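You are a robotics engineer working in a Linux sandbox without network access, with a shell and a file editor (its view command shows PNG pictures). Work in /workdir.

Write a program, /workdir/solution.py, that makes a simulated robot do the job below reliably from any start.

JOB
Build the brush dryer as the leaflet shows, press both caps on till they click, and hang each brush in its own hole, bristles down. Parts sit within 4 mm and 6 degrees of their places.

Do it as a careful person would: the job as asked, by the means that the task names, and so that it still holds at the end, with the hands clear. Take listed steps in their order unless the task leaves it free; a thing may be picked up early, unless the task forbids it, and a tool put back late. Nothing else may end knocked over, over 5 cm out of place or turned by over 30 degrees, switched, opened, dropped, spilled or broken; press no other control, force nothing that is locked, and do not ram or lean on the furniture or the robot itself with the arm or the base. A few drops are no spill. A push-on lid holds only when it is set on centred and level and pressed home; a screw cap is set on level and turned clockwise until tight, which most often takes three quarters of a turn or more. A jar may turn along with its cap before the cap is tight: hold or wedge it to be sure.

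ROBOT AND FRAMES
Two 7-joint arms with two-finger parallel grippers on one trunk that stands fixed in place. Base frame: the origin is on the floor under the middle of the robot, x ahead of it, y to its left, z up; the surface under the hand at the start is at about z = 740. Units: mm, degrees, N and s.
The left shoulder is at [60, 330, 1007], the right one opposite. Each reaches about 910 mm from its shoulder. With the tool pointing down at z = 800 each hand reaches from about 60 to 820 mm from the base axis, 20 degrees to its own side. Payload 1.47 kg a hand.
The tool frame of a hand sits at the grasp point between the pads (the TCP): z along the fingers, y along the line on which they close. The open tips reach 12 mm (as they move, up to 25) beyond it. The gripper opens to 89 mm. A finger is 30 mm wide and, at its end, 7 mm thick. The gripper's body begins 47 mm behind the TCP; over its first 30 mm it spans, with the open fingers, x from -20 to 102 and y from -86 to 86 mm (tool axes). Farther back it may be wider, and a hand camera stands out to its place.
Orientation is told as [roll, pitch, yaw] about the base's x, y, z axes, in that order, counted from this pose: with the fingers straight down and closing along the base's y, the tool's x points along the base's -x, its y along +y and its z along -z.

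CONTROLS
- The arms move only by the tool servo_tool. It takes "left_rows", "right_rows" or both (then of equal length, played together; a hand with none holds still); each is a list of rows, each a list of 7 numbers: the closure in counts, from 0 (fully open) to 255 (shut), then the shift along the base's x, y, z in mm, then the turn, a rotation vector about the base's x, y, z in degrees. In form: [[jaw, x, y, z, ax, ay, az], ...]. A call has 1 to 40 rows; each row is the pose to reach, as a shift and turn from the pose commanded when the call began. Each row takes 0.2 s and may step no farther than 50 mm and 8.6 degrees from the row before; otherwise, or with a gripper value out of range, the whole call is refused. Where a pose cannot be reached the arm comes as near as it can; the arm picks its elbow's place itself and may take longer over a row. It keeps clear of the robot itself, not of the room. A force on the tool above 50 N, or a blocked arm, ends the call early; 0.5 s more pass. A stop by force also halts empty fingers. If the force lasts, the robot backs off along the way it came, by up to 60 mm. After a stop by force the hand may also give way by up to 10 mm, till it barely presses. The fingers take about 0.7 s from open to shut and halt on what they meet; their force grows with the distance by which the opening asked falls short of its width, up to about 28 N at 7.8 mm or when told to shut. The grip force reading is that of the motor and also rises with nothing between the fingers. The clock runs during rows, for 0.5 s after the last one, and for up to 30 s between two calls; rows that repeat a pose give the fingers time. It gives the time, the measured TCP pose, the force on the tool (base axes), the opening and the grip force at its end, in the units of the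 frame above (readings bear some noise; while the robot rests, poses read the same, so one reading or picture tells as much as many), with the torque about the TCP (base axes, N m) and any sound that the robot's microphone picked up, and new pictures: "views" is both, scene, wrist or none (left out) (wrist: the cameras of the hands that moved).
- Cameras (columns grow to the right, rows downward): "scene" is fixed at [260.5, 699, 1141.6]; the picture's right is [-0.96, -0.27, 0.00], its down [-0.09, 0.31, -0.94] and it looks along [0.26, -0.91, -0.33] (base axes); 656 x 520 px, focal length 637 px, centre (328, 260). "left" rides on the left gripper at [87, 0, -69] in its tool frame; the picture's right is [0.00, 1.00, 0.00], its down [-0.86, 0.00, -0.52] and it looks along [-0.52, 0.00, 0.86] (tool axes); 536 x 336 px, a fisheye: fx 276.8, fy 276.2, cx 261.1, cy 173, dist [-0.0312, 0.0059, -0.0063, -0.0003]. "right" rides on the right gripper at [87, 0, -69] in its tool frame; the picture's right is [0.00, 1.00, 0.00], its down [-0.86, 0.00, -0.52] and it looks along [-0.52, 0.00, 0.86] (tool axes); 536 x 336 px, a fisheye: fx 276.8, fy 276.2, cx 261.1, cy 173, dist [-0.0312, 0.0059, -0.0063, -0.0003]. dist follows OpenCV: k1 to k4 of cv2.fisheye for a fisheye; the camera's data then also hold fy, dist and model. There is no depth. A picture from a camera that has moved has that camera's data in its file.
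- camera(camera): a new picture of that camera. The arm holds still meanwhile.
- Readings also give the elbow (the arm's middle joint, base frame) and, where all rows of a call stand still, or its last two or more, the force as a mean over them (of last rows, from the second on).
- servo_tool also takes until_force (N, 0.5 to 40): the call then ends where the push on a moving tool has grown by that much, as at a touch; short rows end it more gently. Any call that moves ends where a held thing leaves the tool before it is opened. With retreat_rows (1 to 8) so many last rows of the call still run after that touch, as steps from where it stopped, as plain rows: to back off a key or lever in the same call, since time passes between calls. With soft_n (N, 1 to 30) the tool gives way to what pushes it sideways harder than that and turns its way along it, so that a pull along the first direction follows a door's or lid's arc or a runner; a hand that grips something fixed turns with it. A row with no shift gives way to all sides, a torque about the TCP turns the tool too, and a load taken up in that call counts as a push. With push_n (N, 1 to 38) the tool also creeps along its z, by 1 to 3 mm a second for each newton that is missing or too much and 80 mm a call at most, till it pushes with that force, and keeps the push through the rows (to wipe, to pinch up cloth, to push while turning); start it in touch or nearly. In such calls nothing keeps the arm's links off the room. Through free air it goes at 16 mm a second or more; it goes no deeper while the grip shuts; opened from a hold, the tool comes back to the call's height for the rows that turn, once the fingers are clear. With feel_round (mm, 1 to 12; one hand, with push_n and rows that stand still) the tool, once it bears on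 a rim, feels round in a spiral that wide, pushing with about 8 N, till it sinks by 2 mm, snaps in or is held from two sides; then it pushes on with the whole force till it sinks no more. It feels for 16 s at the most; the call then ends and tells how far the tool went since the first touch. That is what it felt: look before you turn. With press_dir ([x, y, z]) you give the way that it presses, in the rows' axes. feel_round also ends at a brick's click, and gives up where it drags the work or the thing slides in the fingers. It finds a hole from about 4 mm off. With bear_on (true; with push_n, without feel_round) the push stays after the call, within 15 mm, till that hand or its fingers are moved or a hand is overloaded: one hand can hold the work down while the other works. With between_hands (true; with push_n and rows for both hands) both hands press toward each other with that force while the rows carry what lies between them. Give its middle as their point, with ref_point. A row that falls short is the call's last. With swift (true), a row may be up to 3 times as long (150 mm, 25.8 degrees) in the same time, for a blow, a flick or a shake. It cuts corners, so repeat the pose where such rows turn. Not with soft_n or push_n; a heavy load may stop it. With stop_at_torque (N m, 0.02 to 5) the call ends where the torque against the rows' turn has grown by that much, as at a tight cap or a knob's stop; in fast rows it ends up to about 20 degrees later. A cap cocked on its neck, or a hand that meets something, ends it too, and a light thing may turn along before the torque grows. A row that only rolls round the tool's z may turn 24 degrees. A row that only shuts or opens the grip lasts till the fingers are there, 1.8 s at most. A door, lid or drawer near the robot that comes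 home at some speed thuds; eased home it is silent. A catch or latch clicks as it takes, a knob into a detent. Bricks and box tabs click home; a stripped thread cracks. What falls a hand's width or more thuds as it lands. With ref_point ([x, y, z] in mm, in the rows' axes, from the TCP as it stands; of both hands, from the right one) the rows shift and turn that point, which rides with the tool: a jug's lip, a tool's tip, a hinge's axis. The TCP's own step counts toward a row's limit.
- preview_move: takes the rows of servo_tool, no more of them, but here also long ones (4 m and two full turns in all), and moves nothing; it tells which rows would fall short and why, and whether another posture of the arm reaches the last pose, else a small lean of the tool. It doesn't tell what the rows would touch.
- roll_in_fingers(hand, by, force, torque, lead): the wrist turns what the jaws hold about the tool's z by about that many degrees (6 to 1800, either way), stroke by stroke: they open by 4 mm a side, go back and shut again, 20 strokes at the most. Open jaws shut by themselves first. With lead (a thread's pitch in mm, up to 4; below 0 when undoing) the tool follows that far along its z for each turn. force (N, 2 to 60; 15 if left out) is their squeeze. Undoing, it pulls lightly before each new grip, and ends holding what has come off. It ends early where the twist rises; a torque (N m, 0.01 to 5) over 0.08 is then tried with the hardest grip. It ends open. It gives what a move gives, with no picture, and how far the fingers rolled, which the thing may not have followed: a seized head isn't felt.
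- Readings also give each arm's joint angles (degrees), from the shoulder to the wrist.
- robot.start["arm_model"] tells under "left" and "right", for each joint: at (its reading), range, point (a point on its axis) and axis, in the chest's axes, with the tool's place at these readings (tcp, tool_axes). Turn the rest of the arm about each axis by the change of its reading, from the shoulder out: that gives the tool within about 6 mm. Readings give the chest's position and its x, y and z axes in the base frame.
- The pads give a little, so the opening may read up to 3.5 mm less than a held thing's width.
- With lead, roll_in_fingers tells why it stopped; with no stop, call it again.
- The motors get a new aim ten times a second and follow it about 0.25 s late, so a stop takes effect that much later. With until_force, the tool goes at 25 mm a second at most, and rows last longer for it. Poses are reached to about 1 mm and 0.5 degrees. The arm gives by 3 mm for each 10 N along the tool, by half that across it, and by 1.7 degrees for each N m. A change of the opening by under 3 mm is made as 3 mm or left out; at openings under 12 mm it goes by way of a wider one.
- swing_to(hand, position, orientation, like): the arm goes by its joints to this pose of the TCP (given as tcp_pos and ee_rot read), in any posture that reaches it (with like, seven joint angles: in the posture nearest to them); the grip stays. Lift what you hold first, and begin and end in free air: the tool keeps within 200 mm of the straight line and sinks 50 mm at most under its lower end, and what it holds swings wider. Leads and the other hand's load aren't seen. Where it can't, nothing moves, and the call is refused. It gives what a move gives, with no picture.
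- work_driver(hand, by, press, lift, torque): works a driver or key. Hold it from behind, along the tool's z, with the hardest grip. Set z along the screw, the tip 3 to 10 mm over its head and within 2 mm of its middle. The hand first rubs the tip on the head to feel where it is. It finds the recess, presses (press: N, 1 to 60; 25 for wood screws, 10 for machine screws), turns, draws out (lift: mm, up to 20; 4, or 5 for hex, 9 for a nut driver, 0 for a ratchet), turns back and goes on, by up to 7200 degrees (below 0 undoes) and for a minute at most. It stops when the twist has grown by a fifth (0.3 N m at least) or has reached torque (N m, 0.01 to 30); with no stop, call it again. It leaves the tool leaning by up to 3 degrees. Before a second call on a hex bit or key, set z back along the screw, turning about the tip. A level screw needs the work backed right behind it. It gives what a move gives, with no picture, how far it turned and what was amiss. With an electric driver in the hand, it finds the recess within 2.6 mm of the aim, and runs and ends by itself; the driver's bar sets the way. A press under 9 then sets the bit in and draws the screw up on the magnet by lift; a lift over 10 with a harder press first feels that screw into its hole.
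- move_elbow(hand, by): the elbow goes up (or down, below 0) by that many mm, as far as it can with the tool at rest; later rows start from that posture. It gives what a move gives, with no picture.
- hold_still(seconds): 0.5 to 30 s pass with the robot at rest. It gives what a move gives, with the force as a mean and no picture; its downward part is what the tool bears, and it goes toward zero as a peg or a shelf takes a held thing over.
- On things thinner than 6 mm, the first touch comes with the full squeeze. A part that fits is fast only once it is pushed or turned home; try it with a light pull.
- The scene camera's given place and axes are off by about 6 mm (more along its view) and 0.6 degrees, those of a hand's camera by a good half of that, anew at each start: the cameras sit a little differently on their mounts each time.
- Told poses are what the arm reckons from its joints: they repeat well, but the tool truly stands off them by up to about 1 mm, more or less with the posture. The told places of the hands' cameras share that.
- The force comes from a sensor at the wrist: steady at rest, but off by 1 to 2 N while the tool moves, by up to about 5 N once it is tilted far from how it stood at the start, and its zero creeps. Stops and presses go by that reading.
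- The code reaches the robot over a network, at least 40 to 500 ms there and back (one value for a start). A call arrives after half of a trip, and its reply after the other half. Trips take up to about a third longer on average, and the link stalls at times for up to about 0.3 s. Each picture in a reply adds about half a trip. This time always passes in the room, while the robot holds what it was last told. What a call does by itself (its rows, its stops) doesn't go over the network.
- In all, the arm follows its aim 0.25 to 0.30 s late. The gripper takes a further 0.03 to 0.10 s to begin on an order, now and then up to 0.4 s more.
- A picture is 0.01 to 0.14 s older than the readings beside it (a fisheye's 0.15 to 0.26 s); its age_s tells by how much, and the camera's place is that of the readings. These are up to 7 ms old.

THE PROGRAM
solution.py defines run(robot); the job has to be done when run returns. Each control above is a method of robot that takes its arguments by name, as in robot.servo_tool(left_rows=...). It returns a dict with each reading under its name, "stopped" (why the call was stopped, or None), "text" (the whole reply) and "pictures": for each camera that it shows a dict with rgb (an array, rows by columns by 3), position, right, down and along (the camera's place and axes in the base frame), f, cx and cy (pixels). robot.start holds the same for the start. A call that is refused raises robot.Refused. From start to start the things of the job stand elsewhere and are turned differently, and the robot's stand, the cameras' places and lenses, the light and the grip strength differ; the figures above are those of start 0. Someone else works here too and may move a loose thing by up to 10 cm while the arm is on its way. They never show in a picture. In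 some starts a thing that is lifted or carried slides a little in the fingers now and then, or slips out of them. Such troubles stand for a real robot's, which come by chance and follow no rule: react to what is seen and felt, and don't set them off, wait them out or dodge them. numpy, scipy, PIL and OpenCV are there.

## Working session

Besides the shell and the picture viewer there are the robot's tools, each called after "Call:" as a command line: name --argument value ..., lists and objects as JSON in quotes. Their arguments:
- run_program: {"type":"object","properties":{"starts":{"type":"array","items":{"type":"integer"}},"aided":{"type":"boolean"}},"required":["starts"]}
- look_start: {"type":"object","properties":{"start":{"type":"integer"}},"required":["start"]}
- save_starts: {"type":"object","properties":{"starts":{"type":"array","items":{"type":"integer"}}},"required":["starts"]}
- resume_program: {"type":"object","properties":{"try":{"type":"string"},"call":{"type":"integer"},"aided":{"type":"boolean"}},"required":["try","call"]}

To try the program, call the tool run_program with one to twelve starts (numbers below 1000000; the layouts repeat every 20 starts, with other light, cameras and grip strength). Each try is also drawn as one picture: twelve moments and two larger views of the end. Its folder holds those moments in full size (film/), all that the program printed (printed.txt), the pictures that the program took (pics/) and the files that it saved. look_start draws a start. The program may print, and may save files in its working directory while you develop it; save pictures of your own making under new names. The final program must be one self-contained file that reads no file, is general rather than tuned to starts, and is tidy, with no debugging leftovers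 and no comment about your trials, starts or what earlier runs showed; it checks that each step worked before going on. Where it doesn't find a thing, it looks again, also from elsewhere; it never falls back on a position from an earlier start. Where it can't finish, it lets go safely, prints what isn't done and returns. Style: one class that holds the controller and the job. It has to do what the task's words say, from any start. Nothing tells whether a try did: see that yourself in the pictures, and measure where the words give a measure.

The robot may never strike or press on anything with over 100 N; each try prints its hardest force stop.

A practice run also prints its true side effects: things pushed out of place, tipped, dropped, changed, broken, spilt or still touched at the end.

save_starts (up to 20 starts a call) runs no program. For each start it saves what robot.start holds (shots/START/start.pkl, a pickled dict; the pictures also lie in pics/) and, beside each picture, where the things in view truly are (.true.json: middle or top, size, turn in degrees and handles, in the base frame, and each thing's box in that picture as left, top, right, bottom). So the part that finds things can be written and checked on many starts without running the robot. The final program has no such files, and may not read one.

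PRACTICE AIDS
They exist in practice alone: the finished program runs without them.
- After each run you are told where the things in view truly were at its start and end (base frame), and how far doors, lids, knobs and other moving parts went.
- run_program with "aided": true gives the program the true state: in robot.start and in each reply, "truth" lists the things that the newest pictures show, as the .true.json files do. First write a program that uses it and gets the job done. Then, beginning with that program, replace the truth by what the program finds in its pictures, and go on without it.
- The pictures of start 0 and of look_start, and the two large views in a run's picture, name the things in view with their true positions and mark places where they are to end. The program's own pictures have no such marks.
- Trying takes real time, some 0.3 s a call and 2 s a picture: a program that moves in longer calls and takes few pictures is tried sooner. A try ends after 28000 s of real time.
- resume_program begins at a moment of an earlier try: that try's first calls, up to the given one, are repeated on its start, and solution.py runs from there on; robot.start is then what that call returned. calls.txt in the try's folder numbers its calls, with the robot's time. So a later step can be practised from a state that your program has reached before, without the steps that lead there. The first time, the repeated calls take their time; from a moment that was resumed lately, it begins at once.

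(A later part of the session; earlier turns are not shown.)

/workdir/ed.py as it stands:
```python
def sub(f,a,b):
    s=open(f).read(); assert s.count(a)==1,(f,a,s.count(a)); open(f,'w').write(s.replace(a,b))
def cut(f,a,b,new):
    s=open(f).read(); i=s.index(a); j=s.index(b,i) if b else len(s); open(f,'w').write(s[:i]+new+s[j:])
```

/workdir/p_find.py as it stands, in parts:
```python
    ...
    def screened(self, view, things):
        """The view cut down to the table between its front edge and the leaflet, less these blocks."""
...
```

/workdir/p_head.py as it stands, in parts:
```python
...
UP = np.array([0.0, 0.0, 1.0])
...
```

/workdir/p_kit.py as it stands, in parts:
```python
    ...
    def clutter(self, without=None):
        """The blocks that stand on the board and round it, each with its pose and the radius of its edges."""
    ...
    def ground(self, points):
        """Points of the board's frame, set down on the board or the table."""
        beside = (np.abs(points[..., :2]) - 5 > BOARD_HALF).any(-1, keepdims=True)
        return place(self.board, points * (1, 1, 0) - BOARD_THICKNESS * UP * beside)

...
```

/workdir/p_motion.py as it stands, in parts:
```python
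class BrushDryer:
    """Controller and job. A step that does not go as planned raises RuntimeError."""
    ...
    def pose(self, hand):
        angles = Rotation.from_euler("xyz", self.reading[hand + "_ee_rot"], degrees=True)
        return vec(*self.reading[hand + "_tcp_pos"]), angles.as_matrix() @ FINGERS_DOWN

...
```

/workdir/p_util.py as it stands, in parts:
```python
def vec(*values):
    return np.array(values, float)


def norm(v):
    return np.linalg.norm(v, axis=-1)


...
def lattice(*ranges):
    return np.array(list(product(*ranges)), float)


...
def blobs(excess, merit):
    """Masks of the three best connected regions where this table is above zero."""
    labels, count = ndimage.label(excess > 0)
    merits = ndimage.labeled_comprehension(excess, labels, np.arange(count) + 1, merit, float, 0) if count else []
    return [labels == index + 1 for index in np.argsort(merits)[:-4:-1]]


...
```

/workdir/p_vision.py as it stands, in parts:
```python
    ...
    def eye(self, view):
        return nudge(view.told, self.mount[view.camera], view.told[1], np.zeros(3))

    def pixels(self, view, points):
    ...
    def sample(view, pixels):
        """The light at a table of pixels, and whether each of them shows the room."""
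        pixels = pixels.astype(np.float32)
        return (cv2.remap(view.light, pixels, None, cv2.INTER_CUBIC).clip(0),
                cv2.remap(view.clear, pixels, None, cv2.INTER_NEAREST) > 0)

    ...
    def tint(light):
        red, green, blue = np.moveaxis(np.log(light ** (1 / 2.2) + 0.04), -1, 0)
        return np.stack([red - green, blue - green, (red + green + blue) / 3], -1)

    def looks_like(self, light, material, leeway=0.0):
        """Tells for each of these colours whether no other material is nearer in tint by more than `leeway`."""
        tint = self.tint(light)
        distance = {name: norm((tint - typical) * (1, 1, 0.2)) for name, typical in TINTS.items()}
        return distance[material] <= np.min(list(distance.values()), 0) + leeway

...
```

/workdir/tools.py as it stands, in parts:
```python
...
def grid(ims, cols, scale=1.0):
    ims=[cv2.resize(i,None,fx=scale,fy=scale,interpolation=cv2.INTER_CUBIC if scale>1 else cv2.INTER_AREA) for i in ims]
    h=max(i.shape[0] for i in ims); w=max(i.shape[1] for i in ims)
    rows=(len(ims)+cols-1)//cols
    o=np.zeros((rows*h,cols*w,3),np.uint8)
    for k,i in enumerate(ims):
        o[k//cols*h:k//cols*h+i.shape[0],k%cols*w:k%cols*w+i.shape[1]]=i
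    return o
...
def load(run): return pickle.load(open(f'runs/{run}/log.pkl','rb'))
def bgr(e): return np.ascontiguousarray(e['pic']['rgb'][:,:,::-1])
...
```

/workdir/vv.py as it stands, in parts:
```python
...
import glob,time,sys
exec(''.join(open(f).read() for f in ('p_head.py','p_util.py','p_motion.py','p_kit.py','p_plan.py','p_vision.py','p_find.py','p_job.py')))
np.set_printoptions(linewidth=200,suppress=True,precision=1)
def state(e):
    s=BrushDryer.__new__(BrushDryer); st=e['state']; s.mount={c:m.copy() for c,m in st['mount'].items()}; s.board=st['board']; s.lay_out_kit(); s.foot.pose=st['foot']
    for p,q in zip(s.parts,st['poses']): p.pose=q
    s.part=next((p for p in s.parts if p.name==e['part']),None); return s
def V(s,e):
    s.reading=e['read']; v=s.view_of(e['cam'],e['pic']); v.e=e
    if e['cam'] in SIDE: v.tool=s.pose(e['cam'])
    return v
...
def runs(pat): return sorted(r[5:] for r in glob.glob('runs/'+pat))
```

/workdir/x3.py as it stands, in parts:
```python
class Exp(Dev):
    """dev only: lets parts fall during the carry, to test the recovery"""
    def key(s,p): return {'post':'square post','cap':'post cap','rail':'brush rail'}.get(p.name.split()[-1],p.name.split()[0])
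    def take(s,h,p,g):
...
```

```bash
cd /workdir && for s in 44 48 42 47 56; do echo "#### $s"; grep -v "^\[.*board True" runs/029_start$s/full.txt | awk '/===== left cap/{f=1} f' | grep -v "lower\|grip \|base \|plan " | cut -c1-220 | head -28; done; cat w8.py | head -30
```

```text
#### 44
[230 291.2] ===== left cap
[246 313.5] examine left cap False [0.27, 0.27, -0.01, -0.15, -0.07, -0.05, 0.09, 0.08, 0.02, 0.05, 0.06, 0.09, 0.22, 0.15, -0.07] False
[298 378.1] examine left cap True [0.63, -0.05, -0.0, 0.13, 0.16, 0.12, 0.22, 0.27, 0.3, 0.33, 0.37, 0.49, 0.34, 0.14] (array([-169.2,  -18.1,   -8.1]), array([0., 0., 1.]), '[ 0.4  0.  -0.7] tilt 0')
[309 392.3] match left cap 0.83 moved [-0.1 -0.6 -0. ] err [ 0.3 -0.6 -0.7] tilt 0 in seat 
[317 406.6] TROUBLE RuntimeError: DROP from [ 54. 118. 135.]
[319 409.7] ===== left cap
[374 478.5] examine left cap False [0.39] False
[387 495.2] examine left cap False [0.02, -0.06, -0.04, 0.05, -0.07, -0.06, -0.06, 0.09, -0.0, 0.08, -0.03, -0.05, -0.05, 0.04] False
[398 510.1] examine left cap False [0.03, 0.02, 0.01, 0.02, 0.01, 0.0, 0.0, 0.03, 0.03, 0.04, 0.04, 0.01, 0.02, 0.02] False
[409 525.2] examine left cap False [0.05, -0.01, 0.02, 0.03, 0.02, 0.0, 0.05, 0.06, 0.04, 0.05, 0.02, 0.01, 0.02, 0.02] False
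[462 593.3] examine left cap False [0.42] False
[481 618.4] examine left cap False [0.04, -0.01, 0.09, 0.08, 0.13, -0.05, -0.07, 0.16, -0.08, -0.1, -0.04, -0.03, -0.0, 0.05] False
[499 645.0] examine left cap False [0.07, -0.03, 0.1, 0.07, -0.03, -0.06, -0.05, 0.09, -0.03, -0.05, -0.02, -0.03, -0.01, 0.04] False
[512 663.4] examine left cap False [-0.1, 0.03, -0.05, -0.05, -0.05, -0.01, -0.02, -0.08, -0.06, -0.09, -0.12, -0.02, -0.04, -0.06] False
[570 736.5] examine left cap False [0.12, 0.06, 0.12, 0.1, 0.11, 0.13, 0.11, 0.08, 0.14, 0.1, 0.12, 0.11, 0.14, 0.11] False
[586 759.2] examine left cap False [0.09, 0.06, 0.1, 0.1, 0.08, 0.12, 0.14, 0.21, 0.13, 0.18, 0.1, 0.12, 0.12, 0.09] False
[602 780.7] examine left cap False [0.07, -0.04, 0.09, 0.18, 0.2, -0.03, 0.16, 0.21, -0.1, 0.13, -0.03, -0.02, 0.18, 0.22] False
[602 780.7]   lies [(array([ 53., 118., 114.]), -117.0, 0)] LOST
[602 780.7] TROUBLE RuntimeError: it is nowhere to be seen
[623 809.5] inspect rail True [0.83, 0.82] [-0.4  0.5  0.3] [-0.7  0.2  0.1] tilt 0
#### 48
[199 331.2] ===== left cap
[214 358.5] examine left cap True [0.65, 0.64, -0.04, 0.05, 0.22, 0.22, 0.2, 0.23, 0.32, 0.28, 0.37, 0.24, 0.58, 0.46, 0.22] (array([ 20.4, 312.8,  -8.3]), array([-0.,  0.,  1.]), '[ 0.6 -0.1 -0.8] tilt 0')
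[222 371.2] match left cap 0.77 moved [-0.1 -0.3  0. ] err [ 0.5 -0.4 -0.8] tilt 0 in seat 
[229 386.1] TROUBLE RuntimeError: DROP from [ 38. 216.  83.]
[230 388.2] ===== left cap
[285 480.0] examine left cap False [0.05, 0.01, 0.04, 0.05, -0.04, -0.08, -0.02, -0.02, -0.1, 0.07, 0.12, -0.07, -0.0, 0.04] False
[302 508.5] examine left cap False [0.14, -0.06, 0.08, 0.08, 0.11, 0.08, 0.05, 0.24, 0.19, 0.2, 0.11, 0.04, 0.08, 0.1] False
[317 536.1] examine left cap False [0.08, 0.02, 0.19, 0.29, -0.07, -0.07, -0.09, -0.16, 0.16, 0.26, -0.02, 0.01, -0.09, -0.03] False
[372 631.2] examine left cap False [0.36, -0.06, 0.37, 0.36, 0.26, -0.06, 0.32, 0.4, 0.44, 0.44, -0.08, -0.08, 0.05, 0.31] False
[388 661.8] examine left cap False [0.05, -0.07, 0.14, 0.11, -0.02, -0.08, 0.08, 0.17, -0.15, -0.18, 0.1, -0.07, 0.01, 0.13] False
[401 685.1] examine left cap False [0.14, -0.08, 0.27, 0.01, 0.03, -0.02, 0.02, 0.06, 0.08, 0.03, 0.09, -0.08, 0.31, 0.27] False
[457 780.6] examine left cap False [0.03, 0.05, -0.01, -0.12, -0.03, 0.06, -0.04, -0.04, -0.02, -0.02, -0.02, 0.08, 0.18, 0.17] False
[469 804.0] examine left cap False [0.22, 0.05, 0.25, 0.31, 0.11, 0.01, 0.12, 0.18, 0.24, 0.28, 0.24, 0.07, 0.07, 0.07] False
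[481 825.4] examine left cap False [0.2, 0.04, 0.22, 0.27, 0.04, -0.08, 0.12, 0.16, 0.18, 0.22, 0.2, -0.09, 0.09, 0.08] False
[481 825.4]   lies [(array([125., 343.,   0.]), 171.0, 180)] LOST
[481 825.4] TROUBLE RuntimeError: it is nowhere to be seen
[499 854.9] inspect rail True [0.89, 0.87] [ 0.1 -0.   0.2] [-0.7 -0.3  0. ] tilt 0
#### 42
[228 305.7] ===== left cap
[243 327.3] examine left cap False [-0.02, -0.02, -0.04, 0.17, 0.07, -0.08, -0.1, 0.03, -0.05, -0.02, -0.03, -0.18, -0.23, -0.12, 0.05] False
[295 396.3] examine left cap True [0.38, -0.09, 0.18, 0.12, 0.21, 0.26, 0.21, 0.23, 0.84, 0.46, 0.3, 0.35, 0.26, 0.1] (array([-150.7,  198.2,    1.4]), array([-1.,  0., -0.]), '[0.6 0.3 0.4] tilt 90')
[305 411.5] match left cap 0.41 moved [ 0.2  0.5 -0. ] err [0.9 0.8 0.3] tilt 90 in seat 
[311 422.4] TROUBLE RuntimeError: DROP from [-150.  198.   41.]
[312 424.1] ===== left cap
[365 494.5] examine left cap False [0.43, -0.14, 0.19, 0.05, 0.1, 0.08, 0.13, 0.14, 0.28, 0.26, 0.17, 0.15, -0.03, 0.3] False
[381 515.9] examine left cap False [0.04, 0.04, -0.04, -0.04, -0.05, -0.06, 0.1, -0.01, 0.09, -0.01, 0.0, -0.05, -0.06, 0.03] False
[395 536.3] examine left cap False [-0.15, 0.08, -0.15, -0.17, -0.19, -0.15, -0.15, -0.08, -0.09, -0.14, -0.22, -0.27, -0.3, -0.21] False
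[449 607.3] examine left cap False [0.12, -0.03, 0.02, 0.09, 0.07, -0.03, 0.06, 0.09, 0.11, 0.22, 0.02, 0.05, 0.02, 0.05] False
[464 628.2] examine left cap False [0.02, -0.01, -0.21, -0.06, -0.03, -0.0, 0.02, -0.04, -0.04, 0.1, 0.11, 0.07, -0.11, -0.19] False
[476 646.3] examine left cap False [0.18, -0.05, 0.23, 0.21, -0.04, -0.06, -0.08, 0.16, 0.2, 0.16, -0.04, -0.03, -0.01, 0.21] False
[529 717.2] examine left cap False [0.41, -0.13, 0.1, 0.05, 0.08, 0.08, -0.03, 0.18, 0.11, 0.12, 0.11, 0.14, -0.04, 0.16] False
[541 733.7] examine left cap False [-0.18, -0.0, -0.02, -0.05, -0.03, -0.07, 0.05, 0.01, -0.07, -0.12, -0.08, -0.16, -0.11, -0.12] False
[558 756.4] examine left cap False [0.06, -0.02, 0.16, -0.02, -0.05, -0.09, -0.03, 0.01, 0.06, 0.05, 0.03, -0.01, -0.01, 0.01] False
[558 756.4]   lies [(array([-123.,  207.,   12.]), 65.0, 121)] LOST
[558 756.4] TROUBLE RuntimeError: it is nowhere to be seen
[580 787.1] inspect rail True [0.85, 0.89] [-0.3 -3.1  0.5] [-0.4 -0.   0.5] tilt 0
#### 47
[182 232.6] ===== left cap
[193 248.4] examine left cap True [0.71, 0.72, -0.05, 0.04, 0.16, 0.15, 0.18, 0.21, 0.29, 0.36, 0.36, 0.33, 0.47, 0.25, 0.13] (array([-155.9,   15. ,   -8. ]), array([-0.,  0.,  1.]), '[ 0.2  0.1 -0.5] tilt 0')
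[201 258.9] match left cap 0.83 moved [-0.1 -0.1 -0. ] err [ 0.1 -0.1 -0.5] tilt 0 in seat 
[209 273.0] TROUBLE RuntimeError: DROP from [ 55. 118. 136.]
[210 274.6] ===== left cap
[265 345.7] examine left cap True [0.65] (array([ 55.4, 118. , 105.8]), array([-0., -0.,  1.]), '[0.3 0.1 0.3] tilt 0')
[265 345.7]   lies [(array([ 55., 118., 114.]), 108.0, 0)] found
[270 354.5]      >> heard: snap
[277 360.3] match left cap 0.88 moved [-0.6 -0.5 -0.9] err [-0.1 -0.4  0.4] tilt 0 in seat [-0.1 -0.2 -0.7]
[277 360.3] ===== right cap
[292 379.8] examine right cap True [0.67, 0.68, -0.05, 0.18, 0.14, 0.09, 0.18, 0.13, 0.28, 0.38, 0.4, 0.38, 0.48, 0.33, 0.16] (array([-166.7,  -51.8,   -8.1]), array([-0.,  0.,  1.]), '[-0.7  0.3 -0.6] tilt 0')
[300 389.5] match right cap 0.81 moved [-0.2 -0.4 -0. ] err [-0.9 -0.2 -0.6] tilt 0 in seat 
[308 404.0] TROUBLE RuntimeError: DROP from [  55. -118.  135.]
[310 407.3] ===== right cap
[364 475.2] examine right cap True [0.61] (array([  55.3, -117.1,  105.2]), array([-0., -0.,  1.]), '[ 0.2  0.9 -0.3] tilt 0')
[364 475.2]   lies [(array([  55., -118.,  114.]), 121.0, 0)] found
[369 484.3]      >> heard: snap
[376 490.0] match right cap 0.91 moved [-0.4 -0.2 -0.7] err [-0.2  0.7 -0. ] tilt 0 in seat [-0.3  0.7 -0.2]
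[385 502.0] match rail 0.79 moved [-0.7  0.2 -0.3] err [-0.8  0.3  0.3] tilt 0 in seat [-1.1  0.8  0.4]
[385 502.0] match left cap 0.66 moved [-0.9 -0.7 -0.7] err [-1.2 -0.2 -0.3] tilt 1 in seat [ 0.1 -1.5 -0.1]
[385 502.0] match right cap -0.05 moved [ 0.1  0.2 -0.5] err [-0.1  0.9 -0.5] tilt 0 in seat [ 0.4  0.5 -1.4]
[385 502.0] ===== right cap
[400 522.1] examine right cap True [0.61] (array([  54.9, -117.2,  104.5]), array([-0., -0.,  1.]), '[-0.2  0.8 -0. ] tilt 0')
[409 534.6] match rail 0.8 moved [ 0.3 -0.1 -0.1] err [-0.6  0.2  0.2] tilt 0 in seat [-0.8  0.7  0.3]
[409 534.6] match left cap 0.63 moved [ 0.3 -0.2 -0.3] err [-1.  -0.4 -0.6] tilt 1 in seat [ 0.1 -1.6 -0.1]
[409 534.6] match right cap -0.01 moved [ 0.5 -0.1 -0.6] err [ 0.2  0.7 -0.6] tilt 0 in seat [ 0.5  0.5 -1.6]
[409 534.6] ===== right cap
[423 553.9] examine right cap True [0.66] (array([  55.1, -117.2,  104.5]), array([-0., -0.,  1.]), '[-0.   0.9  0. ] tilt 0')
#### 56
[305 481.6] ===== left cap
[322 507.6] examine left cap True [0.73, 0.71, -0.05, -0.01, 0.1, 0.13, 0.12, 0.28, 0.34, 0.31, 0.34, 0.28, 0.32, 0.28, 0.15] (array([-129.8, -172.9,    0. ]), array([0., 0., 1.]), '[0.  0.4 0.5] tilt 0')
[333 528.0] match left cap 0.82 moved [ 0.4 -0.2 -0. ] err [0.4 0.2 0.5] tilt 0 in seat 
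[341 545.5] TROUBLE RuntimeError: DROP from [-69. -77.  85.]
[342 547.2] ===== left cap
[395 628.8] examine left cap True [0.75, -0.04, 0.11, 0.16, 0.11, 0.06, 0.25, 0.28, 0.25, 0.29, 0.25, 0.29, 0.31, 0.2] (array([-68.8, -76.6,  -0.1]), array([-0., -0.,  1.]), '[0.  0.6 0.4] tilt 0')
[395 628.8]   lies [(array([-69., -77.,   8.]), 131.0, 0)] found
[406 647.8] match left cap 0.75 moved [ 0.   0.3 -0. ] err [0.1 0.9 0.3] tilt 0 in seat 
[424 676.4] match left cap 0.87 moved [-2.   0.1 -0.5] err [-0.4 -0.7 -0.3] tilt 0 in seat [-1.3 -0.3  0.2]
[430 689.3]      >> heard: snap
[437 696.4] match left cap 0.9 moved [-0.   0.5 -0.7] err [-0.4 -0.2 -0. ] tilt 0 in seat [-1.4  0.2 -0.5]
[437 696.4] ===== right cap
[451 719.1] examine right cap True [0.72, 0.73, -0.06, 0.22, 0.22, 0.18, 0.21, 0.28, 0.35, 0.31, 0.36, 0.36, 0.4, 0.34, 0.19] (array([ -23.3, -344.6,   -8.1]), array([-0.,  0.,  1.]), '[ 0.6  0.6 -0.6] tilt 0')
[459 731.3] match right cap 0.84 moved [-0.   0.1 -0. ] err [ 0.6  0.8 -0.6] tilt 0 in seat 
[465 744.9] TROUBLE RuntimeError: DROP from [ -23. -345.   32.]
[466 746.8] ===== right cap
[522 831.5] examine right cap True [0.75, -0.06, 0.13, 0.25, 0.11, 0.13, 0.31, 0.37, 0.35, 0.38, 0.36, 0.43, 0.43, 0.24] (array([ -22.2, -356.7,   -8.1]), array([-0.,  0.,  1.]), '[ 0.7 -0.  -0.6] tilt 0')
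[522 831.5]   lies [(array([ -23., -357.,    1.]), -124.0, 0)] found
[530 843.6] match right cap 0.9 moved [ 0.2 -0.2  0. ] err [ 0.9 -0.2 -0.6] tilt 0 in seat 
[547 870.3] match right cap 0.91 moved [-0.8 -0.3 -0.2] err [-0.8  0.2 -0.4] tilt 0 in seat [ 0.1 -0.4  1. ]
[552 880.9]      >> heard: snap
[559 888.0] match right cap 0.93 moved [-0.   0.7 -0.8] err [ 0.3 -0.  -0.1] tilt 0 in seat [0.1 0.4 0.3]
[577 917.5] inspect rail True [0.81, 0.81] [-0.4 -0.3  0.5] [-0.8  0.4  0.4] tilt 0
[577 917.5] inspect left cap False [0.39, 0.4] [-1.4 -6.5 -4.9] [-2.  -6.1 -4.2] tilt 0
[577 917.5] inspect right cap True [0.44, 0.57] [ 1.1  0.7 -0.6] [ 0.9  0.1 -0.6] tilt 0
[577 917.5] ===== left cap
[593 944.3] examine left cap False [0.22, -0.06, 0.07, -0.17, -0.14, 0.08, 0.2, 0.06, -0.11, -0.12, -0.2, 0.13, 0.16, 0.12, -0.0] False
[647 1027.0] examine left cap True [0.59] (array([ 54.8, 117.5, 104.9]), array([-0., -0.,  1.]), '[-0.3  0.1  0.4] tilt 0')
from vv import *
for r in runs('024_*'):
    L=load(r); s=state(L[10]); o=[]
    for e in (L[0],L[1]):
        v=V(s,e)
        for P in (lattice(np.arange(-10,40,2),np.arange(246,257,2),(28,)),lattice(np.arange(-8,35,2),np.arange(222,232,2),(0,)),lattice(np.arange(-8,35,2),np.arange(182,192,2),(0,))):
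            l,c=s.sample(v,s.pixels(v,place(s.board,P))[None]); t=s.tint(l[0]); o.append(f"{np.median(t,0).round(2).tolist()} {t.std(0)[0]:.2f}")
    print(r[4:],*[x for x in np.array(o)[[0,3,1,2]]],sep=' | ')
```

```bash
cd /workdir && cat > w9.py <<'E'
from vv import *
ims=[]
for r,ns in (('029_start44',(374,)),('029_start48',(372,)),('029_start42',(365,)),('029_start56',(577,593))):
    L=load(r)
    for n in ns:
        E=[e for e in L if e['n']<=n][-3:]
        for e in E:
            s=state(e); v=V(s,e); c=[t for t in e['truth'] if 'post cap' in t['name']]
            tgt={'029_start44':(53,118,114),'029_start48':(125,343,0),'029_start42':(-123,207,12),'029_start56':(55,118,114)}[r]
            u=s.pixels(v,s.board[0]+vec(*tgt))
            im=cv2.resize(cv2.getRectSubPix(bgr(e),(110,90),tuple(u.tolist())),None,fx=3.5,fy=3.5,interpolation=cv2.INTER_CUBIC)
            cv2.putText(im,f"{r[-2:]} {e['n']} {e['tag']}",(4,16),0,.55,(0,0,255),1); ims.append(im)
cv2.imwrite('v/a.png',grid(ims,3))
E
python3 w9.py
```

```text
(no output)
```

View /workdir/v/a.png

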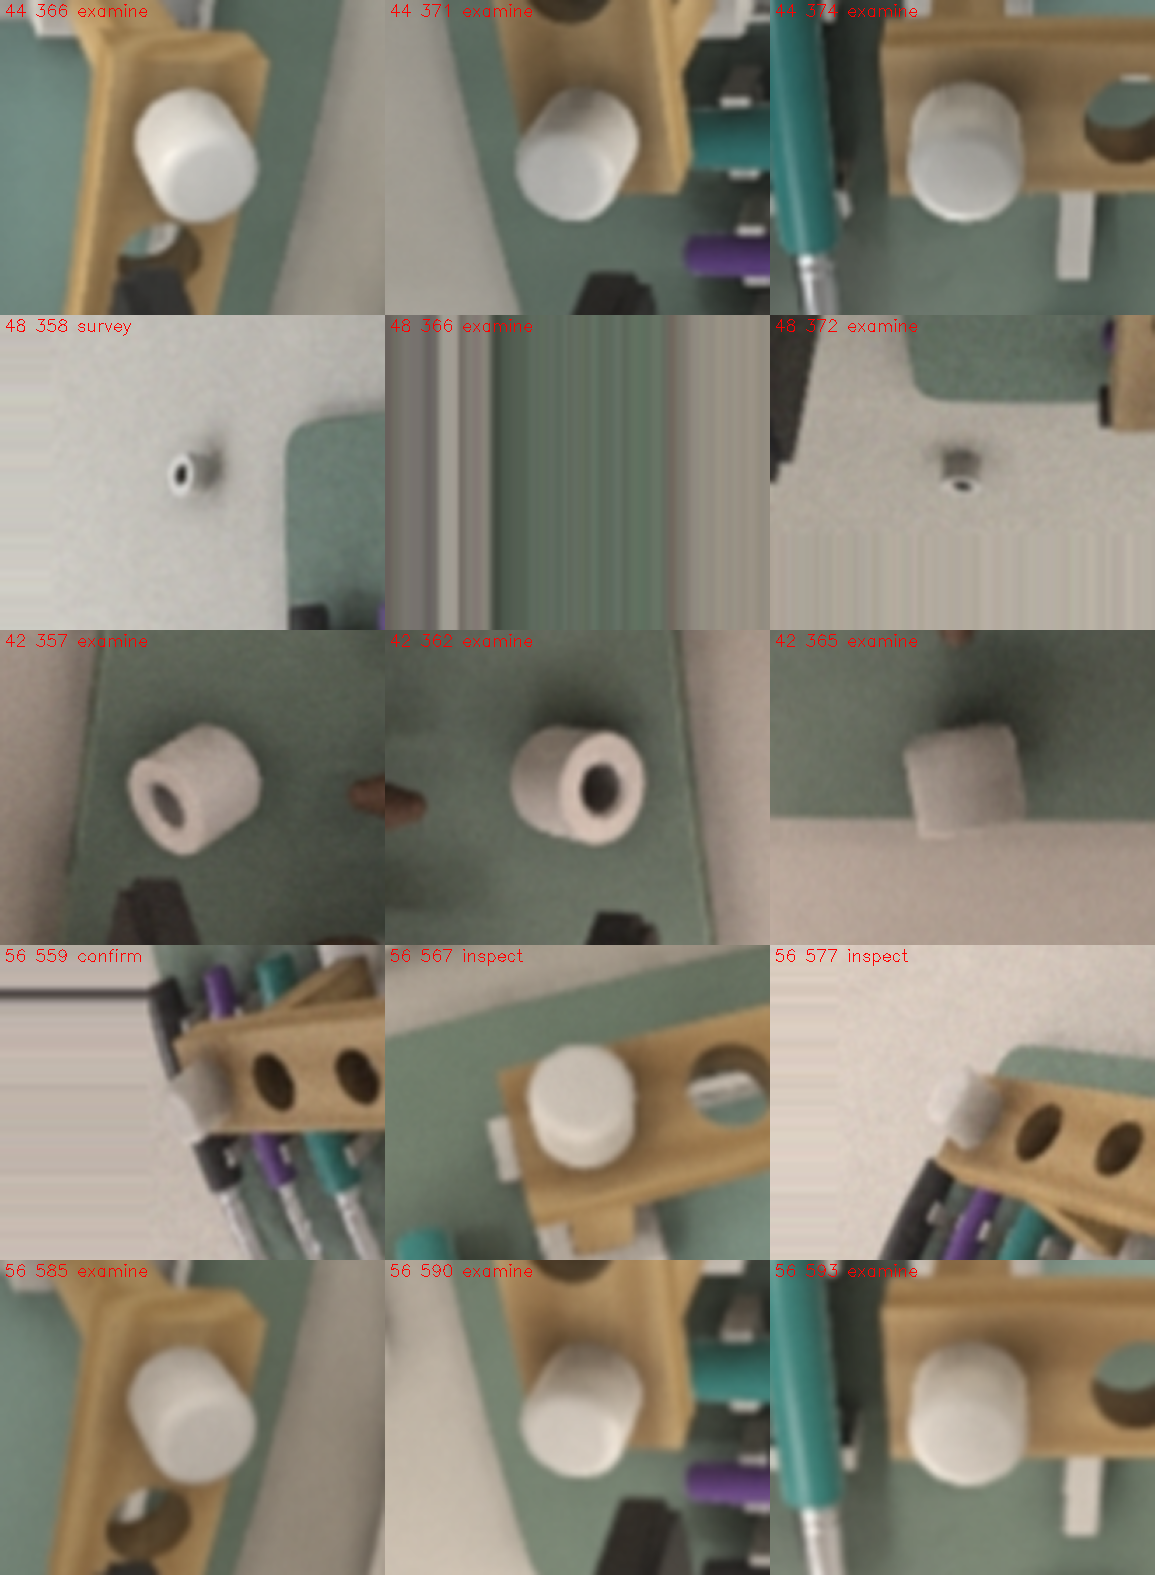

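```bash
cd /workdir && python3 - <<'E'
from ed import *
sub('p_vision.py',"np.log(light ** (1 / 2.2) + 0.04)","np.log(light.clip(0) ** (1 / 2.2) + 0.04)")
E
cat > w10.py <<'E'
# cap spots over all logged surveys
from vv import *
def groups(L,tag,n):
    G=[];cur=[]
    for e in L:
        if e['tag']==tag and len(cur)<n and (not cur or cur[-1]['part']==e['part']): cur.append(e)
        else:
            if cur: G.append(cur)
            cur=[e] if e['tag']==tag else []
    return G+([cur] if cur else [])
def caps_of(G):
    d={}
    for e in G:
        for t in e['truth'] or []:
            if 'post cap' in t['name'] and all(norm(vec(*t['centre'])-vec(*u['centre']))>5 for u in d.values()): d[len(d)]=t
    return list(d.values())
if __name__=='__main__':
  for r in runs(sys.argv[1]):
    L=load(r)
    for G in groups(L,'survey',10):
        if G[0]['part'] and 'cap' not in G[0]['part']: continue
        nxt=[e for e in L if e['n']>G[-1]['n']][:1] or G[-1:]
        s=state(nxt[0])
        for c in s.caps:
            if G[0]['part'] in (None,c.name): c.pose=None
        views=[V(s,e) for e in G]; sp=s.cap_spots(views)
        want=[t for t in caps_of(G) if t['centre'][2]<800 and all(not c.pose or norm(c.pose[0]-t['centre'])>15 for c in s.caps)]
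        print(r[4:],G[0]['n'],[round(float(x),2) for x in getattr(s,'lk',[])],[(next((i for i,p in enumerate(sp) if norm(p[:2]-t['centre'][:2])<8),'MISS'),(vec(*t['centre'])-s.board[0]).round().tolist(),t['tilt']) for t in want],flush=True)
E
cat > w11.py <<'E'
from vv import *
import w10
def cap_spots(self, views):
        points = self.ground(lattice(np.arange(-230, 176, 2), np.arange(-490, 490, 2), (0,))).reshape(-1, 490, 3)
        across, down = np.mgrid[-9:10, -9:10] * 2
        radius, sector = np.hypot(across, down), np.floor(np.arctan2(down, across) / np.pi * 4) % 8
        zones = [radius < 7] + [(radius > 11) & (radius < 17) & (sector == k) for k in range(8)]
        things = [thing for thing in self.clutter() if np.ptp(thing[1][0]) < 200]
        total, seen = np.zeros((2, *points.shape[:2]))
        for view in views:
            light, clear = self.sample(self.screened(view, things), self.pixels(view, points + 16 * UP))
            if CL: light=cv2.morphologyEx(light,cv2.MORPH_CLOSE,cv2.getStructuringElement(cv2.MORPH_ELLIPSE,(CL,CL)))
            disc, *ring = (cv2.filter2D(np.log(light.min(-1) + 0.02), -1, zone / zone.sum()) for zone in zones)
            weight = clear * (300 / norm(points + 16 * UP - self.eye(view)[0])) ** 3
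            total += weight * (disc - np.sort(ring, 0)[-2]).clip(-0.05, 0.3) * self.looks_like(light, "white", 0.1)
            seen += weight
        likeness = total / (seen + 0.2); self.L=likeness
        B=blobs(likeness - 0.03, np.max); self.lk=[likeness[b].max() for b in B]
        return [np.average(points[blob], 0, likeness[blob]) for blob in B]
CL=int(sys.argv[2]); BrushDryer.cap_spots=cap_spots
exec(open('w10.py').read().replace('from vv import *',''))
E
(time python3 w11.py '029_*' 0 > /tmp/a0.txt) 2>&1 | grep real & python3 w11.py '029_*' 7 > /tmp/a7.txt; wait; cat /tmp/a0.txt; echo; cat /tmp/a7.txt
```

```text
real	0m48.663s
start40 11 [0.29, 0.28, 0.23] [(1, [-123.0, 206.0, 8.0], 0), (0, [-97.0, -132.0, 8.0], 0)]
start40 230 [0.27, 0.23, 0.23] [(0, [-123.0, 206.0, 8.0], 0)]
start40 354 [0.18, 0.07, 0.05] []
start41 9 [0.29, 0.27, 0.21] [(0, [-179.0, -67.0, 1.0], 0), (1, [-186.0, -112.0, 1.0], 0)]
start41 269 [0.23, 0.2, 0.19] []
start42 11 [0.27, 0.27, 0.22] [(0, [-164.0, -169.0, 1.0], 0), (2, [-159.0, 198.0, 1.0], 90)]
start42 247 [0.21, 0.11, 0.1] [(0, [-160.0, 198.0, 1.0], 90)]
start42 317 [0.14, 0.1, 0.08] [(0, [-123.0, 207.0, 12.0], 121)]
start42 398 [0.2, 0.11, 0.09] [('MISS', [-123.0, 207.0, 12.0], 121)]
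start42 481 [0.19, 0.14, 0.13] [(0, [-123.0, 207.0, 12.0], 121)]
start43 10 [0.27, 0.27, 0.26] [(1, [-19.0, 323.0, 1.0], 0), (0, [-40.0, -306.0, 1.0], 0)]
start44 11 [0.29, 0.28, 0.13] [(0, [-123.0, -37.0, 8.0], 0), (1, [-164.0, 41.0, 1.0], 0)]
start44 250 [0.28, 0.1, 0.05] [(0, [-170.0, -18.0, 1.0], 0)]
start44 324 [0.09, 0.05, 0.05] []
start44 413 [0.09, 0.06, 0.05] []
start44 516 [0.13, 0.08, 0.07] []
start45 10 [0.28, 0.27, 0.07] [(1, [-165.0, -147.0, 1.0], 0), (0, [-136.0, 172.0, 8.0], 0)]
start45 306 [0.11, 0.06, 0.05] []
start46 11 [0.28, 0.26, 0.21] [(1, [-38.0, 299.0, 1.0], 0), (0, [-102.0, -324.0, 1.0], 0)]
start47 11 [0.29, 0.28, 0.26] [(1, [-156.0, 15.0, 1.0], 0), (0, [-166.0, -52.0, 1.0], 0)]
start47 215 [0.26, 0.14, 0.12] []
start47 316 [0.17, 0.14, 0.12] []
start48 10 [0.28, 0.27, 0.16] [(1, [20.0, 313.0, 1.0], 0), (0, [-163.0, -120.0, 1.0], 0)]
start48 235 [0.16, 0.08, 0.06] [('MISS', [125.0, 343.0, 0.0], 180)]
start48 322 [0.1, 0.09, 0.09] [('MISS', [124.0, 343.0, -0.0], 180)]
start48 405 [0.11, 0.1, 0.07] [('MISS', [125.0, 343.0, 0.0], 180)]
start50 11 [0.27, 0.26, 0.09] [(0, [-165.0, 140.0, 1.0], 0), (1, [-159.0, 96.0, 1.0], 0)]
start53 10 [0.29, 0.29, 0.27] [(1, [-168.0, 74.0, 1.0], 0), (0, [-171.0, -33.0, 1.0], 0)]
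start53 216 [0.27, 0.24, 0.08] []
start53 317 [0.27, 0.26, 0.13] [(1, [-69.0, -46.0, 8.0], 180)]
start56 10 [0.29, 0.27, 0.15] [(0, [-130.0, -173.0, 8.0], 0), (1, [-24.0, -345.0, 1.0], 0)]
start56 348 [0.29, 0.11, 0.11] [(0, [-69.0, -77.0, 8.0], 0)]
start56 472 [0.27, 0.08, 0.07] [(0, [-23.0, -357.0, 1.0], 0)]
start56 597 [0.09, 0.08, 0.08] []

start40 11 [0.29, 0.27, 0.26] [(1, [-123.0, 206.0, 8.0], 0), (0, [-97.0, -132.0, 8.0], 0)]
start40 230 [0.27, 0.23, 0.23] [(0, [-123.0, 206.0, 8.0], 0)]
start40 354 [0.18, 0.05, 0.03] []
start41 9 [0.29, 0.27, 0.13] [(0, [-179.0, -67.0, 1.0], 0), (1, [-186.0, -112.0, 1.0], 0)]
start41 269 [0.16, 0.08, 0.07] []
start42 11 [0.27, 0.26, 0.2] [(1, [-164.0, -169.0, 1.0], 0), (2, [-159.0, 198.0, 1.0], 90)]
start42 247 [0.19, 0.1, 0.07] [(0, [-160.0, 198.0, 1.0], 90)]
start42 317 [0.09, 0.07, 0.07] [(2, [-123.0, 207.0, 12.0], 121)]
start42 398 [0.15, 0.09, 0.06] [('MISS', [-123.0, 207.0, 12.0], 121)]
start42 481 [0.16, 0.13, 0.09] [(1, [-123.0, 207.0, 12.0], 121)]
start43 10 [0.26, 0.25, 0.2] [(1, [-19.0, 323.0, 1.0], 0), (0, [-40.0, -306.0, 1.0], 0)]
start44 11 [0.29, 0.28, 0.07] [(0, [-123.0, -37.0, 8.0], 0), (1, [-164.0, 41.0, 1.0], 0)]
start44 250 [0.26, 0.05, 0.04] [(0, [-170.0, -18.0, 1.0], 0)]
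start44 324 [0.06, 0.05, 0.04] []
start44 413 [0.09, 0.06, 0.05] []
start44 516 [0.12, 0.08, 0.07] []
start45 10 [0.27, 0.26, 0.04] [(1, [-165.0, -147.0, 1.0], 0), (0, [-136.0, 172.0, 8.0], 0)]
start45 306 [0.12] []
start46 11 [0.28, 0.24, 0.15] [(1, [-38.0, 299.0, 1.0], 0), (0, [-102.0, -324.0, 1.0], 0)]
start47 11 [0.29, 0.26, 0.26] [(1, [-156.0, 15.0, 1.0], 0), (0, [-166.0, -52.0, 1.0], 0)]
start47 215 [0.26, 0.14, 0.08] []
start47 316 [0.15, 0.14, 0.06] []
start48 10 [0.28, 0.26, 0.15] [(1, [20.0, 313.0, 1.0], 0), (0, [-163.0, -120.0, 1.0], 0)]
start48 235 [0.16, 0.15, 0.06] [(1, [125.0, 343.0, 0.0], 180)]
start48 322 [0.14, 0.09, 0.09] [(0, [124.0, 343.0, -0.0], 180)]
start48 405 [0.16, 0.09, 0.07] [(0, [125.0, 343.0, 0.0], 180)]
start50 11 [0.27, 0.25, 0.12] [(0, [-165.0, 140.0, 1.0], 0), (1, [-159.0, 96.0, 1.0], 0)]
start53 10 [0.29, 0.29, 0.23] [(1, [-168.0, 74.0, 1.0], 0), (0, [-171.0, -33.0, 1.0], 0)]
start53 216 [0.26, 0.14, 0.09] []
start53 317 [0.29, 0.26, 0.12] [(0, [-69.0, -46.0, 8.0], 180)]
start56 10 [0.28, 0.27, 0.11] [(0, [-130.0, -173.0, 8.0], 0), (1, [-24.0, -345.0, 1.0], 0)]
start56 348 [0.29, 0.06, 0.04] [(0, [-69.0, -77.0, 8.0], 0)]
start56 472 [0.27, 0.04] [(0, [-23.0, -357.0, 1.0], 0)]
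start56 597 [0.05, 0.05, 0.03] []
```

```bash
cd /workdir && cat > w12.py <<'E'
from vv import *
sys.argv=['','x','7']
src=open('w11.py').read().replace('from vv import *','').replace('import w10',''); exec(src)
ims=[]
for r,n in (('029_start40',11),('029_start42',11),('029_start42',398),('029_start47',11),('029_start43',10)):
    L=load(r); G=next(G for G in groups(L,'survey',10) if G[0]['n']==n); s=state([e for e in L if e['n']>G[-1]['n']][0])
    for c in s.caps:
        if G[0]['part'] in (None,c.name): c.pose=None
    views=[V(s,e) for e in G]; sp=s.cap_spots(views); print(r,n,[(p-s.board[0]).round().tolist() for p in sp])
    P=s.ground(lattice(np.arange(-230, 176, 2), np.arange(-490, 490, 2), (0,))).reshape(-1, 490, 3)+16*UP
    a=0;w=0
    for v in views:
        l,c=s.sample(v,s.pixels(v,P)); k=c*(300/norm(P-s.eye(v)[0]))**3; a=a+l*k[...,None]; w=w+k
    ims+=[np.uint8((a/(w[...,None]+1e-9)).clip(0,1.3)**(1/2.2)*220)[::-1,::-1,::-1],cv2.cvtColor(np.uint8(s.L.clip(0)*800)[::-1,::-1],cv2.COLOR_GRAY2BGR)]
cv2.imwrite('v/a.png',grid(ims,2,1.3))
E
python3 w12.py
```

```text
029_start40 11 [[-98.0, -132.0, 0.0], [-125.0, 207.0, -0.0], [72.0, 213.0, 0.0]]
029_start42 11 [[73.0, 171.0, 0.0], [-167.0, -168.0, -8.0], [-162.0, 203.0, -8.0]]
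029_start42 398 [[-138.0, -157.0, 0.0], [146.0, 19.0, -8.0], [145.0, -144.0, -5.0]]
029_start47 11 [[-169.0, -51.0, -8.0], [-159.0, 17.0, -8.0], [72.0, 216.0, 0.0]]
029_start43 10 [[-43.0, -307.0, -8.0], [-21.0, 325.0, -8.0], [172.0, -72.0, -8.0]]
```

View /workdir/v/a.png

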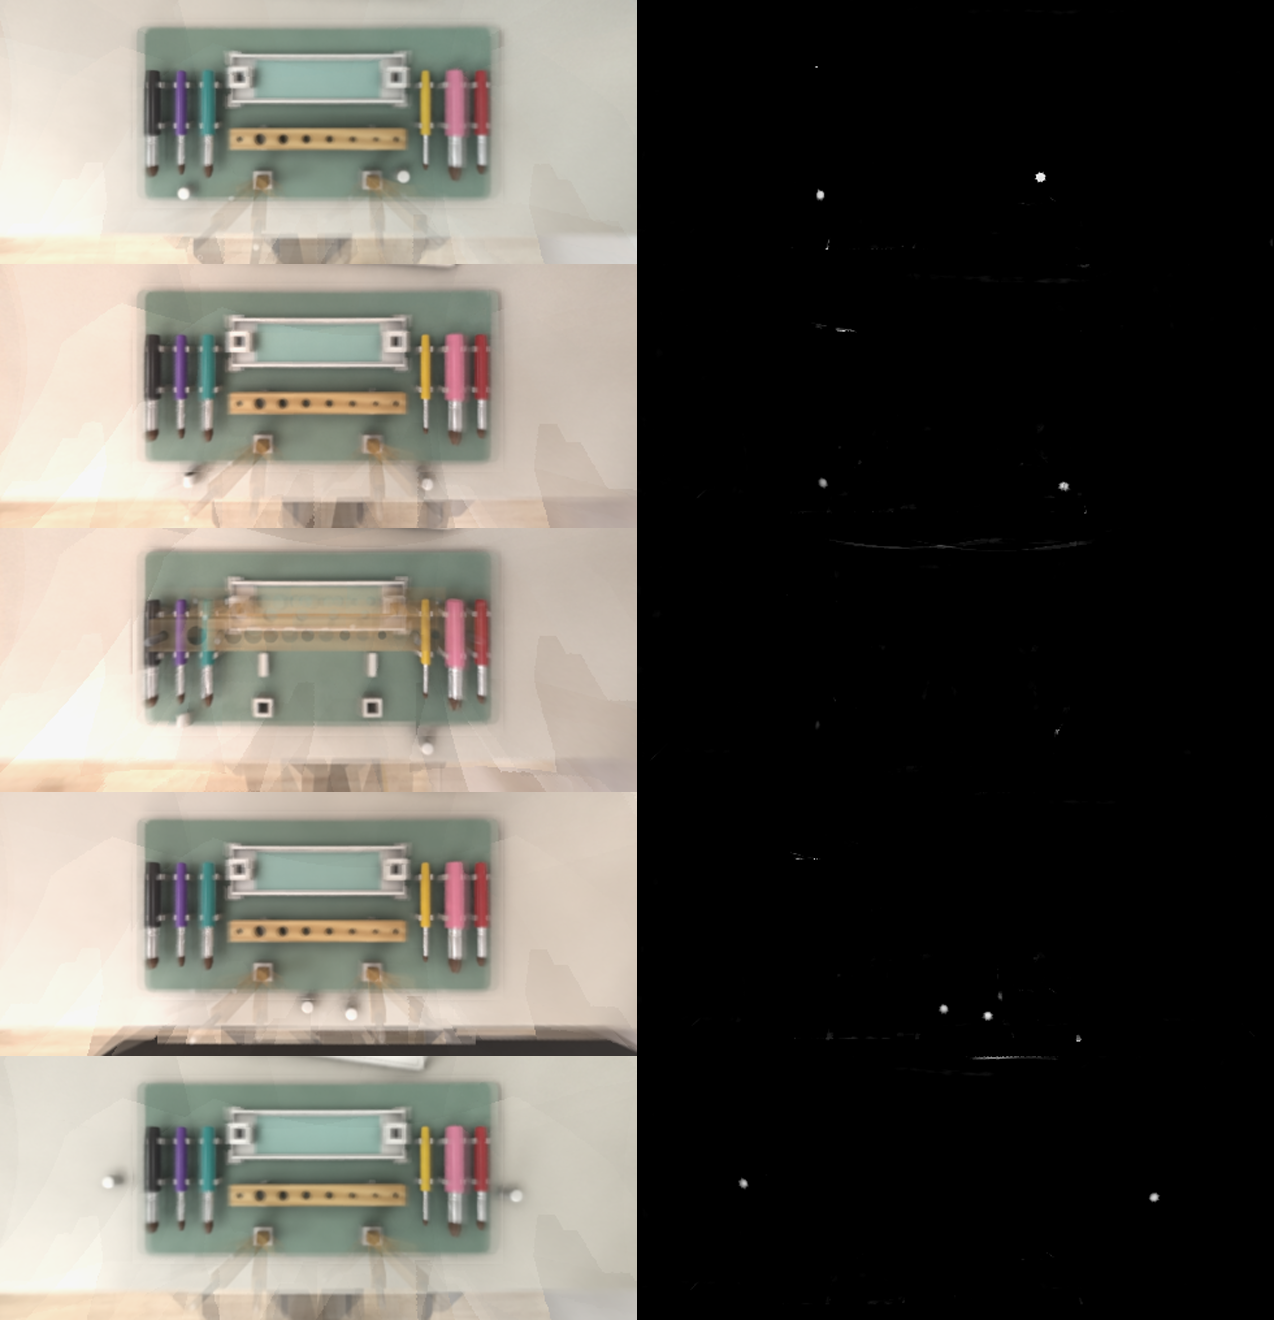

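```bash
cd /workdir && python3 - <<'E'
from ed import *
sub('w11.py',"likeness = total / (seen + 0.2); self.L=likeness","likeness = ndimage.gaussian_filter(total / (seen + 0.2),1.5); self.L=likeness")
sub('w11.py',"likeness - 0.03","likeness - 0.02")
sub('w11.py',"            if CL: light=cv2.morphologyEx(light,cv2.MORPH_CLOSE,cv2.getStructuringElement(cv2.MORPH_ELLIPSE,(CL,CL)))\n","")
sub('w11.py',"            weight = clear *","            if CL: disc=cv2.filter2D(ndimage.grey_closing(np.log(light.min(-1) + 0.02),CL), -1, zones[0] / zones[0].sum())\n            weight = clear *")
E
python3 w11.py '02[49]_*' 0 > /tmp/a0.txt & python3 w11.py '02[49]_*' 5 > /tmp/a7.txt; wait; paste -d'\n' /tmp/a0.txt /tmp/a7.txt | awk 'NR%2{a=$0;next}{split(a,x,"] "); print x[1]"] | "$0}' | sed 's/\.0//g' | cut -c1-170
```

```text
start1 9 [0.25, 0.23, 0.1] | start1 9 [0.25, 0.23, 0.12] [(0, [-179, -68, 1], 0), (1, [-186, -112, 1], 0)]
start10 10 [0.22, 0.21, 02] | start10 10 [0.23, 0.22, 04] [(0, [-165, 140, 1], 0), (1, [-159, 96, 1], 0)]
start11 10 [0.22, 0.18] | start11 10 [0.23, 0.19, 05] [(1, [-13, 316, 1], 0), (0, [-168, 7, 1], 0)]
start13 9 [0.24, 0.24, 0.14] | start13 9 [0.25, 0.24, 0.16] [(1, [-168, 75, 1], 0), (0, [-171, -33, 1], 0)]
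start18 11 [0.24, 0.23, 09] | start18 11 [0.25, 0.24, 0.12] [(1, [-133, 218, 8], 0), (0, [-155, -202, 1], 90)]
start3 14 [0.23, 0.19, 0.14] | start3 14 [0.24, 0.19, 0.17] [(1, [-19, 323, 1], 0), (0, [-40, -306, 1], 0)]
start3 196 [0.21, 0.12] | start3 196 [0.21, 0.16] [(0, [-133, -333, 1], 0)]
start4 10 [0.25, 0.22] | start4 10 [0.26, 0.23, 03] [(0, [-123, -38, 8], 0), (1, [-164, 40, 1], 0)]
start5 9 [0.22, 0.21] | start5 9 [0.23, 0.22] [(0, [-165, -148, 1], 0), (1, [-136, 171, 8], 0)]
start5 191 [02, 02] | start5 191 [0.18, 03, 03] [(0, [157, 123, 0], 180)]
start5 276 [05, 05, 03] | start5 276 [0.16, 06, 05] [(0, [157, 123, -0], 180)]
start5 346 [] | start5 346 [0.19] [(0, [157, 123, 0], 180)]
start5 434 [05, 05, 03] | start5 434 [0.16, 06, 05] [(0, [157, 123, -0], 180)]
start5 503 [02] | start5 503 [0.18, 02] [(0, [157, 123, 0], 180)]
start6 12 [0.22, 0.19, 09] | start6 12 [0.23, 0.2, 0.13] [(1, [-39, 299, 1], 0), (0, [-103, -324, 1], 0)]
start7 10 [0.21, 0.19, 08] | start7 10 [0.22, 0.2, 08] [(1, [-156, 15, 1], 0), (0, [-166, -52, 1], 0)]
start8 10 [0.24, 0.2, 04] | start8 10 [0.24, 0.21, 04] [(1, [20, 312, 1], 0), (0, [-163, -121, 1], 0)]
start9 9 [0.25, 0.12, 02] | start9 9 [0.25, 0.13, 03] [(1, [-158, 220, 1], 90), (0, [-121, -142, 8], 0)]
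start9 219 [0.11, 05, 03] | start9 219 [0.12, 05, 03] [(0, [-158, 219, 1], 90)]
start9 392 [0.25, 03] | start9 392 [0.26, 04] [(0, [162, -95, 2], 90)]
start9 473 [0.26, 04, 03] | start9 473 [0.27, 05, 04] [(0, [162, -95, 2], 90)]
start9 561 [0.25, 02] | start9 561 [0.26, 02, 02] [(0, [162, -95, 2], 90)]
start9 645 [0.26, 04, 03] | start9 645 [0.27, 05, 04] [(0, [162, -95, 2], 90)]
start9 727 [0.25, 04] | start9 727 [0.26, 04, 02] [(0, [162, -94, 2], 90)]
start9 820 [0.26, 04, 03] | start9 820 [0.27, 05, 04] [(0, [162, -95, 2], 90)]
start40 11 [0.27, 0.22, 06] | start40 11 [0.27, 0.23, 07] [(1, [-123, 206, 8], 0), (0, [-97, -132, 8], 0)]
start40 230 [0.21, 04, 03] | start40 230 [0.22, 05, 03] [(0, [-123, 206, 8], 0)]
start40 354 [05] | start40 354 [06] []
start41 9 [0.25, 0.23, 0.12] | start41 9 [0.25, 0.23, 0.15] [(0, [-179, -67, 1], 0), (1, [-186, -112, 1], 0)]
start41 269 [0.1, 04, 03] | start41 269 [0.14, 06, 06] []
start42 11 [0.2, 0.16, 07] | start42 11 [0.21, 0.17, 07] [(0, [-164, -169, 1], 0), (1, [-159, 198, 1], 90)]
start42 247 [0.15, 03] | start42 247 [0.16, 08, 04] [(0, [-160, 198, 1], 90)]
start42 317 [06, 03] | start42 317 [07, 05, 04] [(0, [-123, 207, 12], 121)]
start42 398 [06, 03, 03] | start42 398 [06, 04, 03] [('MISS', [-123, 207, 12], 121)]
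start42 481 [0.12, 04, 03] | start42 481 [0.14, 05, 05] [(0, [-123, 207, 12], 121)]
start43 10 [0.22, 0.19, 0.11] | start43 10 [0.22, 0.2, 0.13] [(1, [-19, 323, 1], 0), (0, [-40, -306, 1], 0)]
start44 11 [0.25, 0.22] | start44 11 [0.26, 0.22] [(0, [-123, -37, 8], 0), (1, [-164, 41, 1], 0)]
start44 250 [0.22] | start44 250 [0.23] [(0, [-170, -18, 1], 0)]
start44 324 [] | start44 324 [] []
start44 413 [03] | start44 413 [03] []
start44 516 [06, 03, 02] | start44 516 [06, 04, 03] []
start45 10 [0.23, 0.23] | start45 10 [0.24, 0.23, 02] [(0, [-165, -147, 1], 0), (1, [-136, 172, 8], 0)]
start45 306 [] | start45 306 [] []
start46 11 [0.23, 0.18, 0.11] | start46 11 [0.24, 0.19, 0.15] [(1, [-38, 299, 1], 0), (0, [-102, -324, 1], 0)]
start47 11 [0.22, 0.21, 09] | start47 11 [0.23, 0.22, 0.1] [(1, [-156, 15, 1], 0), (0, [-166, -52, 1], 0)]
start47 215 [09, 07, 04] | start47 215 [0.1, 07, 06] []
start47 316 [06, 06, 04] | start47 316 [07, 07, 05] []
start48 10 [0.23, 0.2, 08] | start48 10 [0.24, 0.21, 08] [(1, [20, 313, 1], 0), (0, [-163, -120, 1], 0)]
start48 235 [03] | start48 235 [0.13, 04, 02] [(0, [125, 343, 0], 180)]
start48 322 [03, 03, 02] | start48 322 [0.1, 04, 04] [(0, [124, 343, -0], 180)]
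start48 405 [02, 02, 02] | start48 405 [0.11, 04, 03] [(0, [125, 343, 0], 180)]
start50 11 [0.22, 0.2, 02] | start50 11 [0.23, 0.21, 03] [(0, [-165, 140, 1], 0), (1, [-159, 96, 1], 0)]
start53 10 [0.25, 0.25, 0.17] | start53 10 [0.26, 0.25, 0.19] [(1, [-168, 74, 1], 0), (0, [-171, -33, 1], 0)]
start53 216 [0.17, 02, 02] | start53 216 [0.19, 03, 03] []
start53 317 [0.16, 0.1, 02] | start53 317 [0.21, 0.17, 03] [(0, [-69, -46, 8], 180)]
start56 10 [0.23, 0.23, 03] | start56 10 [0.24, 0.23, 04] [(0, [-130, -173, 8], 0), (1, [-24, -345, 1], 0)]
start56 348 [0.27] | start56 348 [0.28, 03, 02] [(0, [-69, -77, 8], 0)]
start56 472 [0.23, 02] | start56 472 [0.23, 03] [(0, [-23, -357, 1], 0)]
start56 597 [02] | start56 597 [03, 02] []
```

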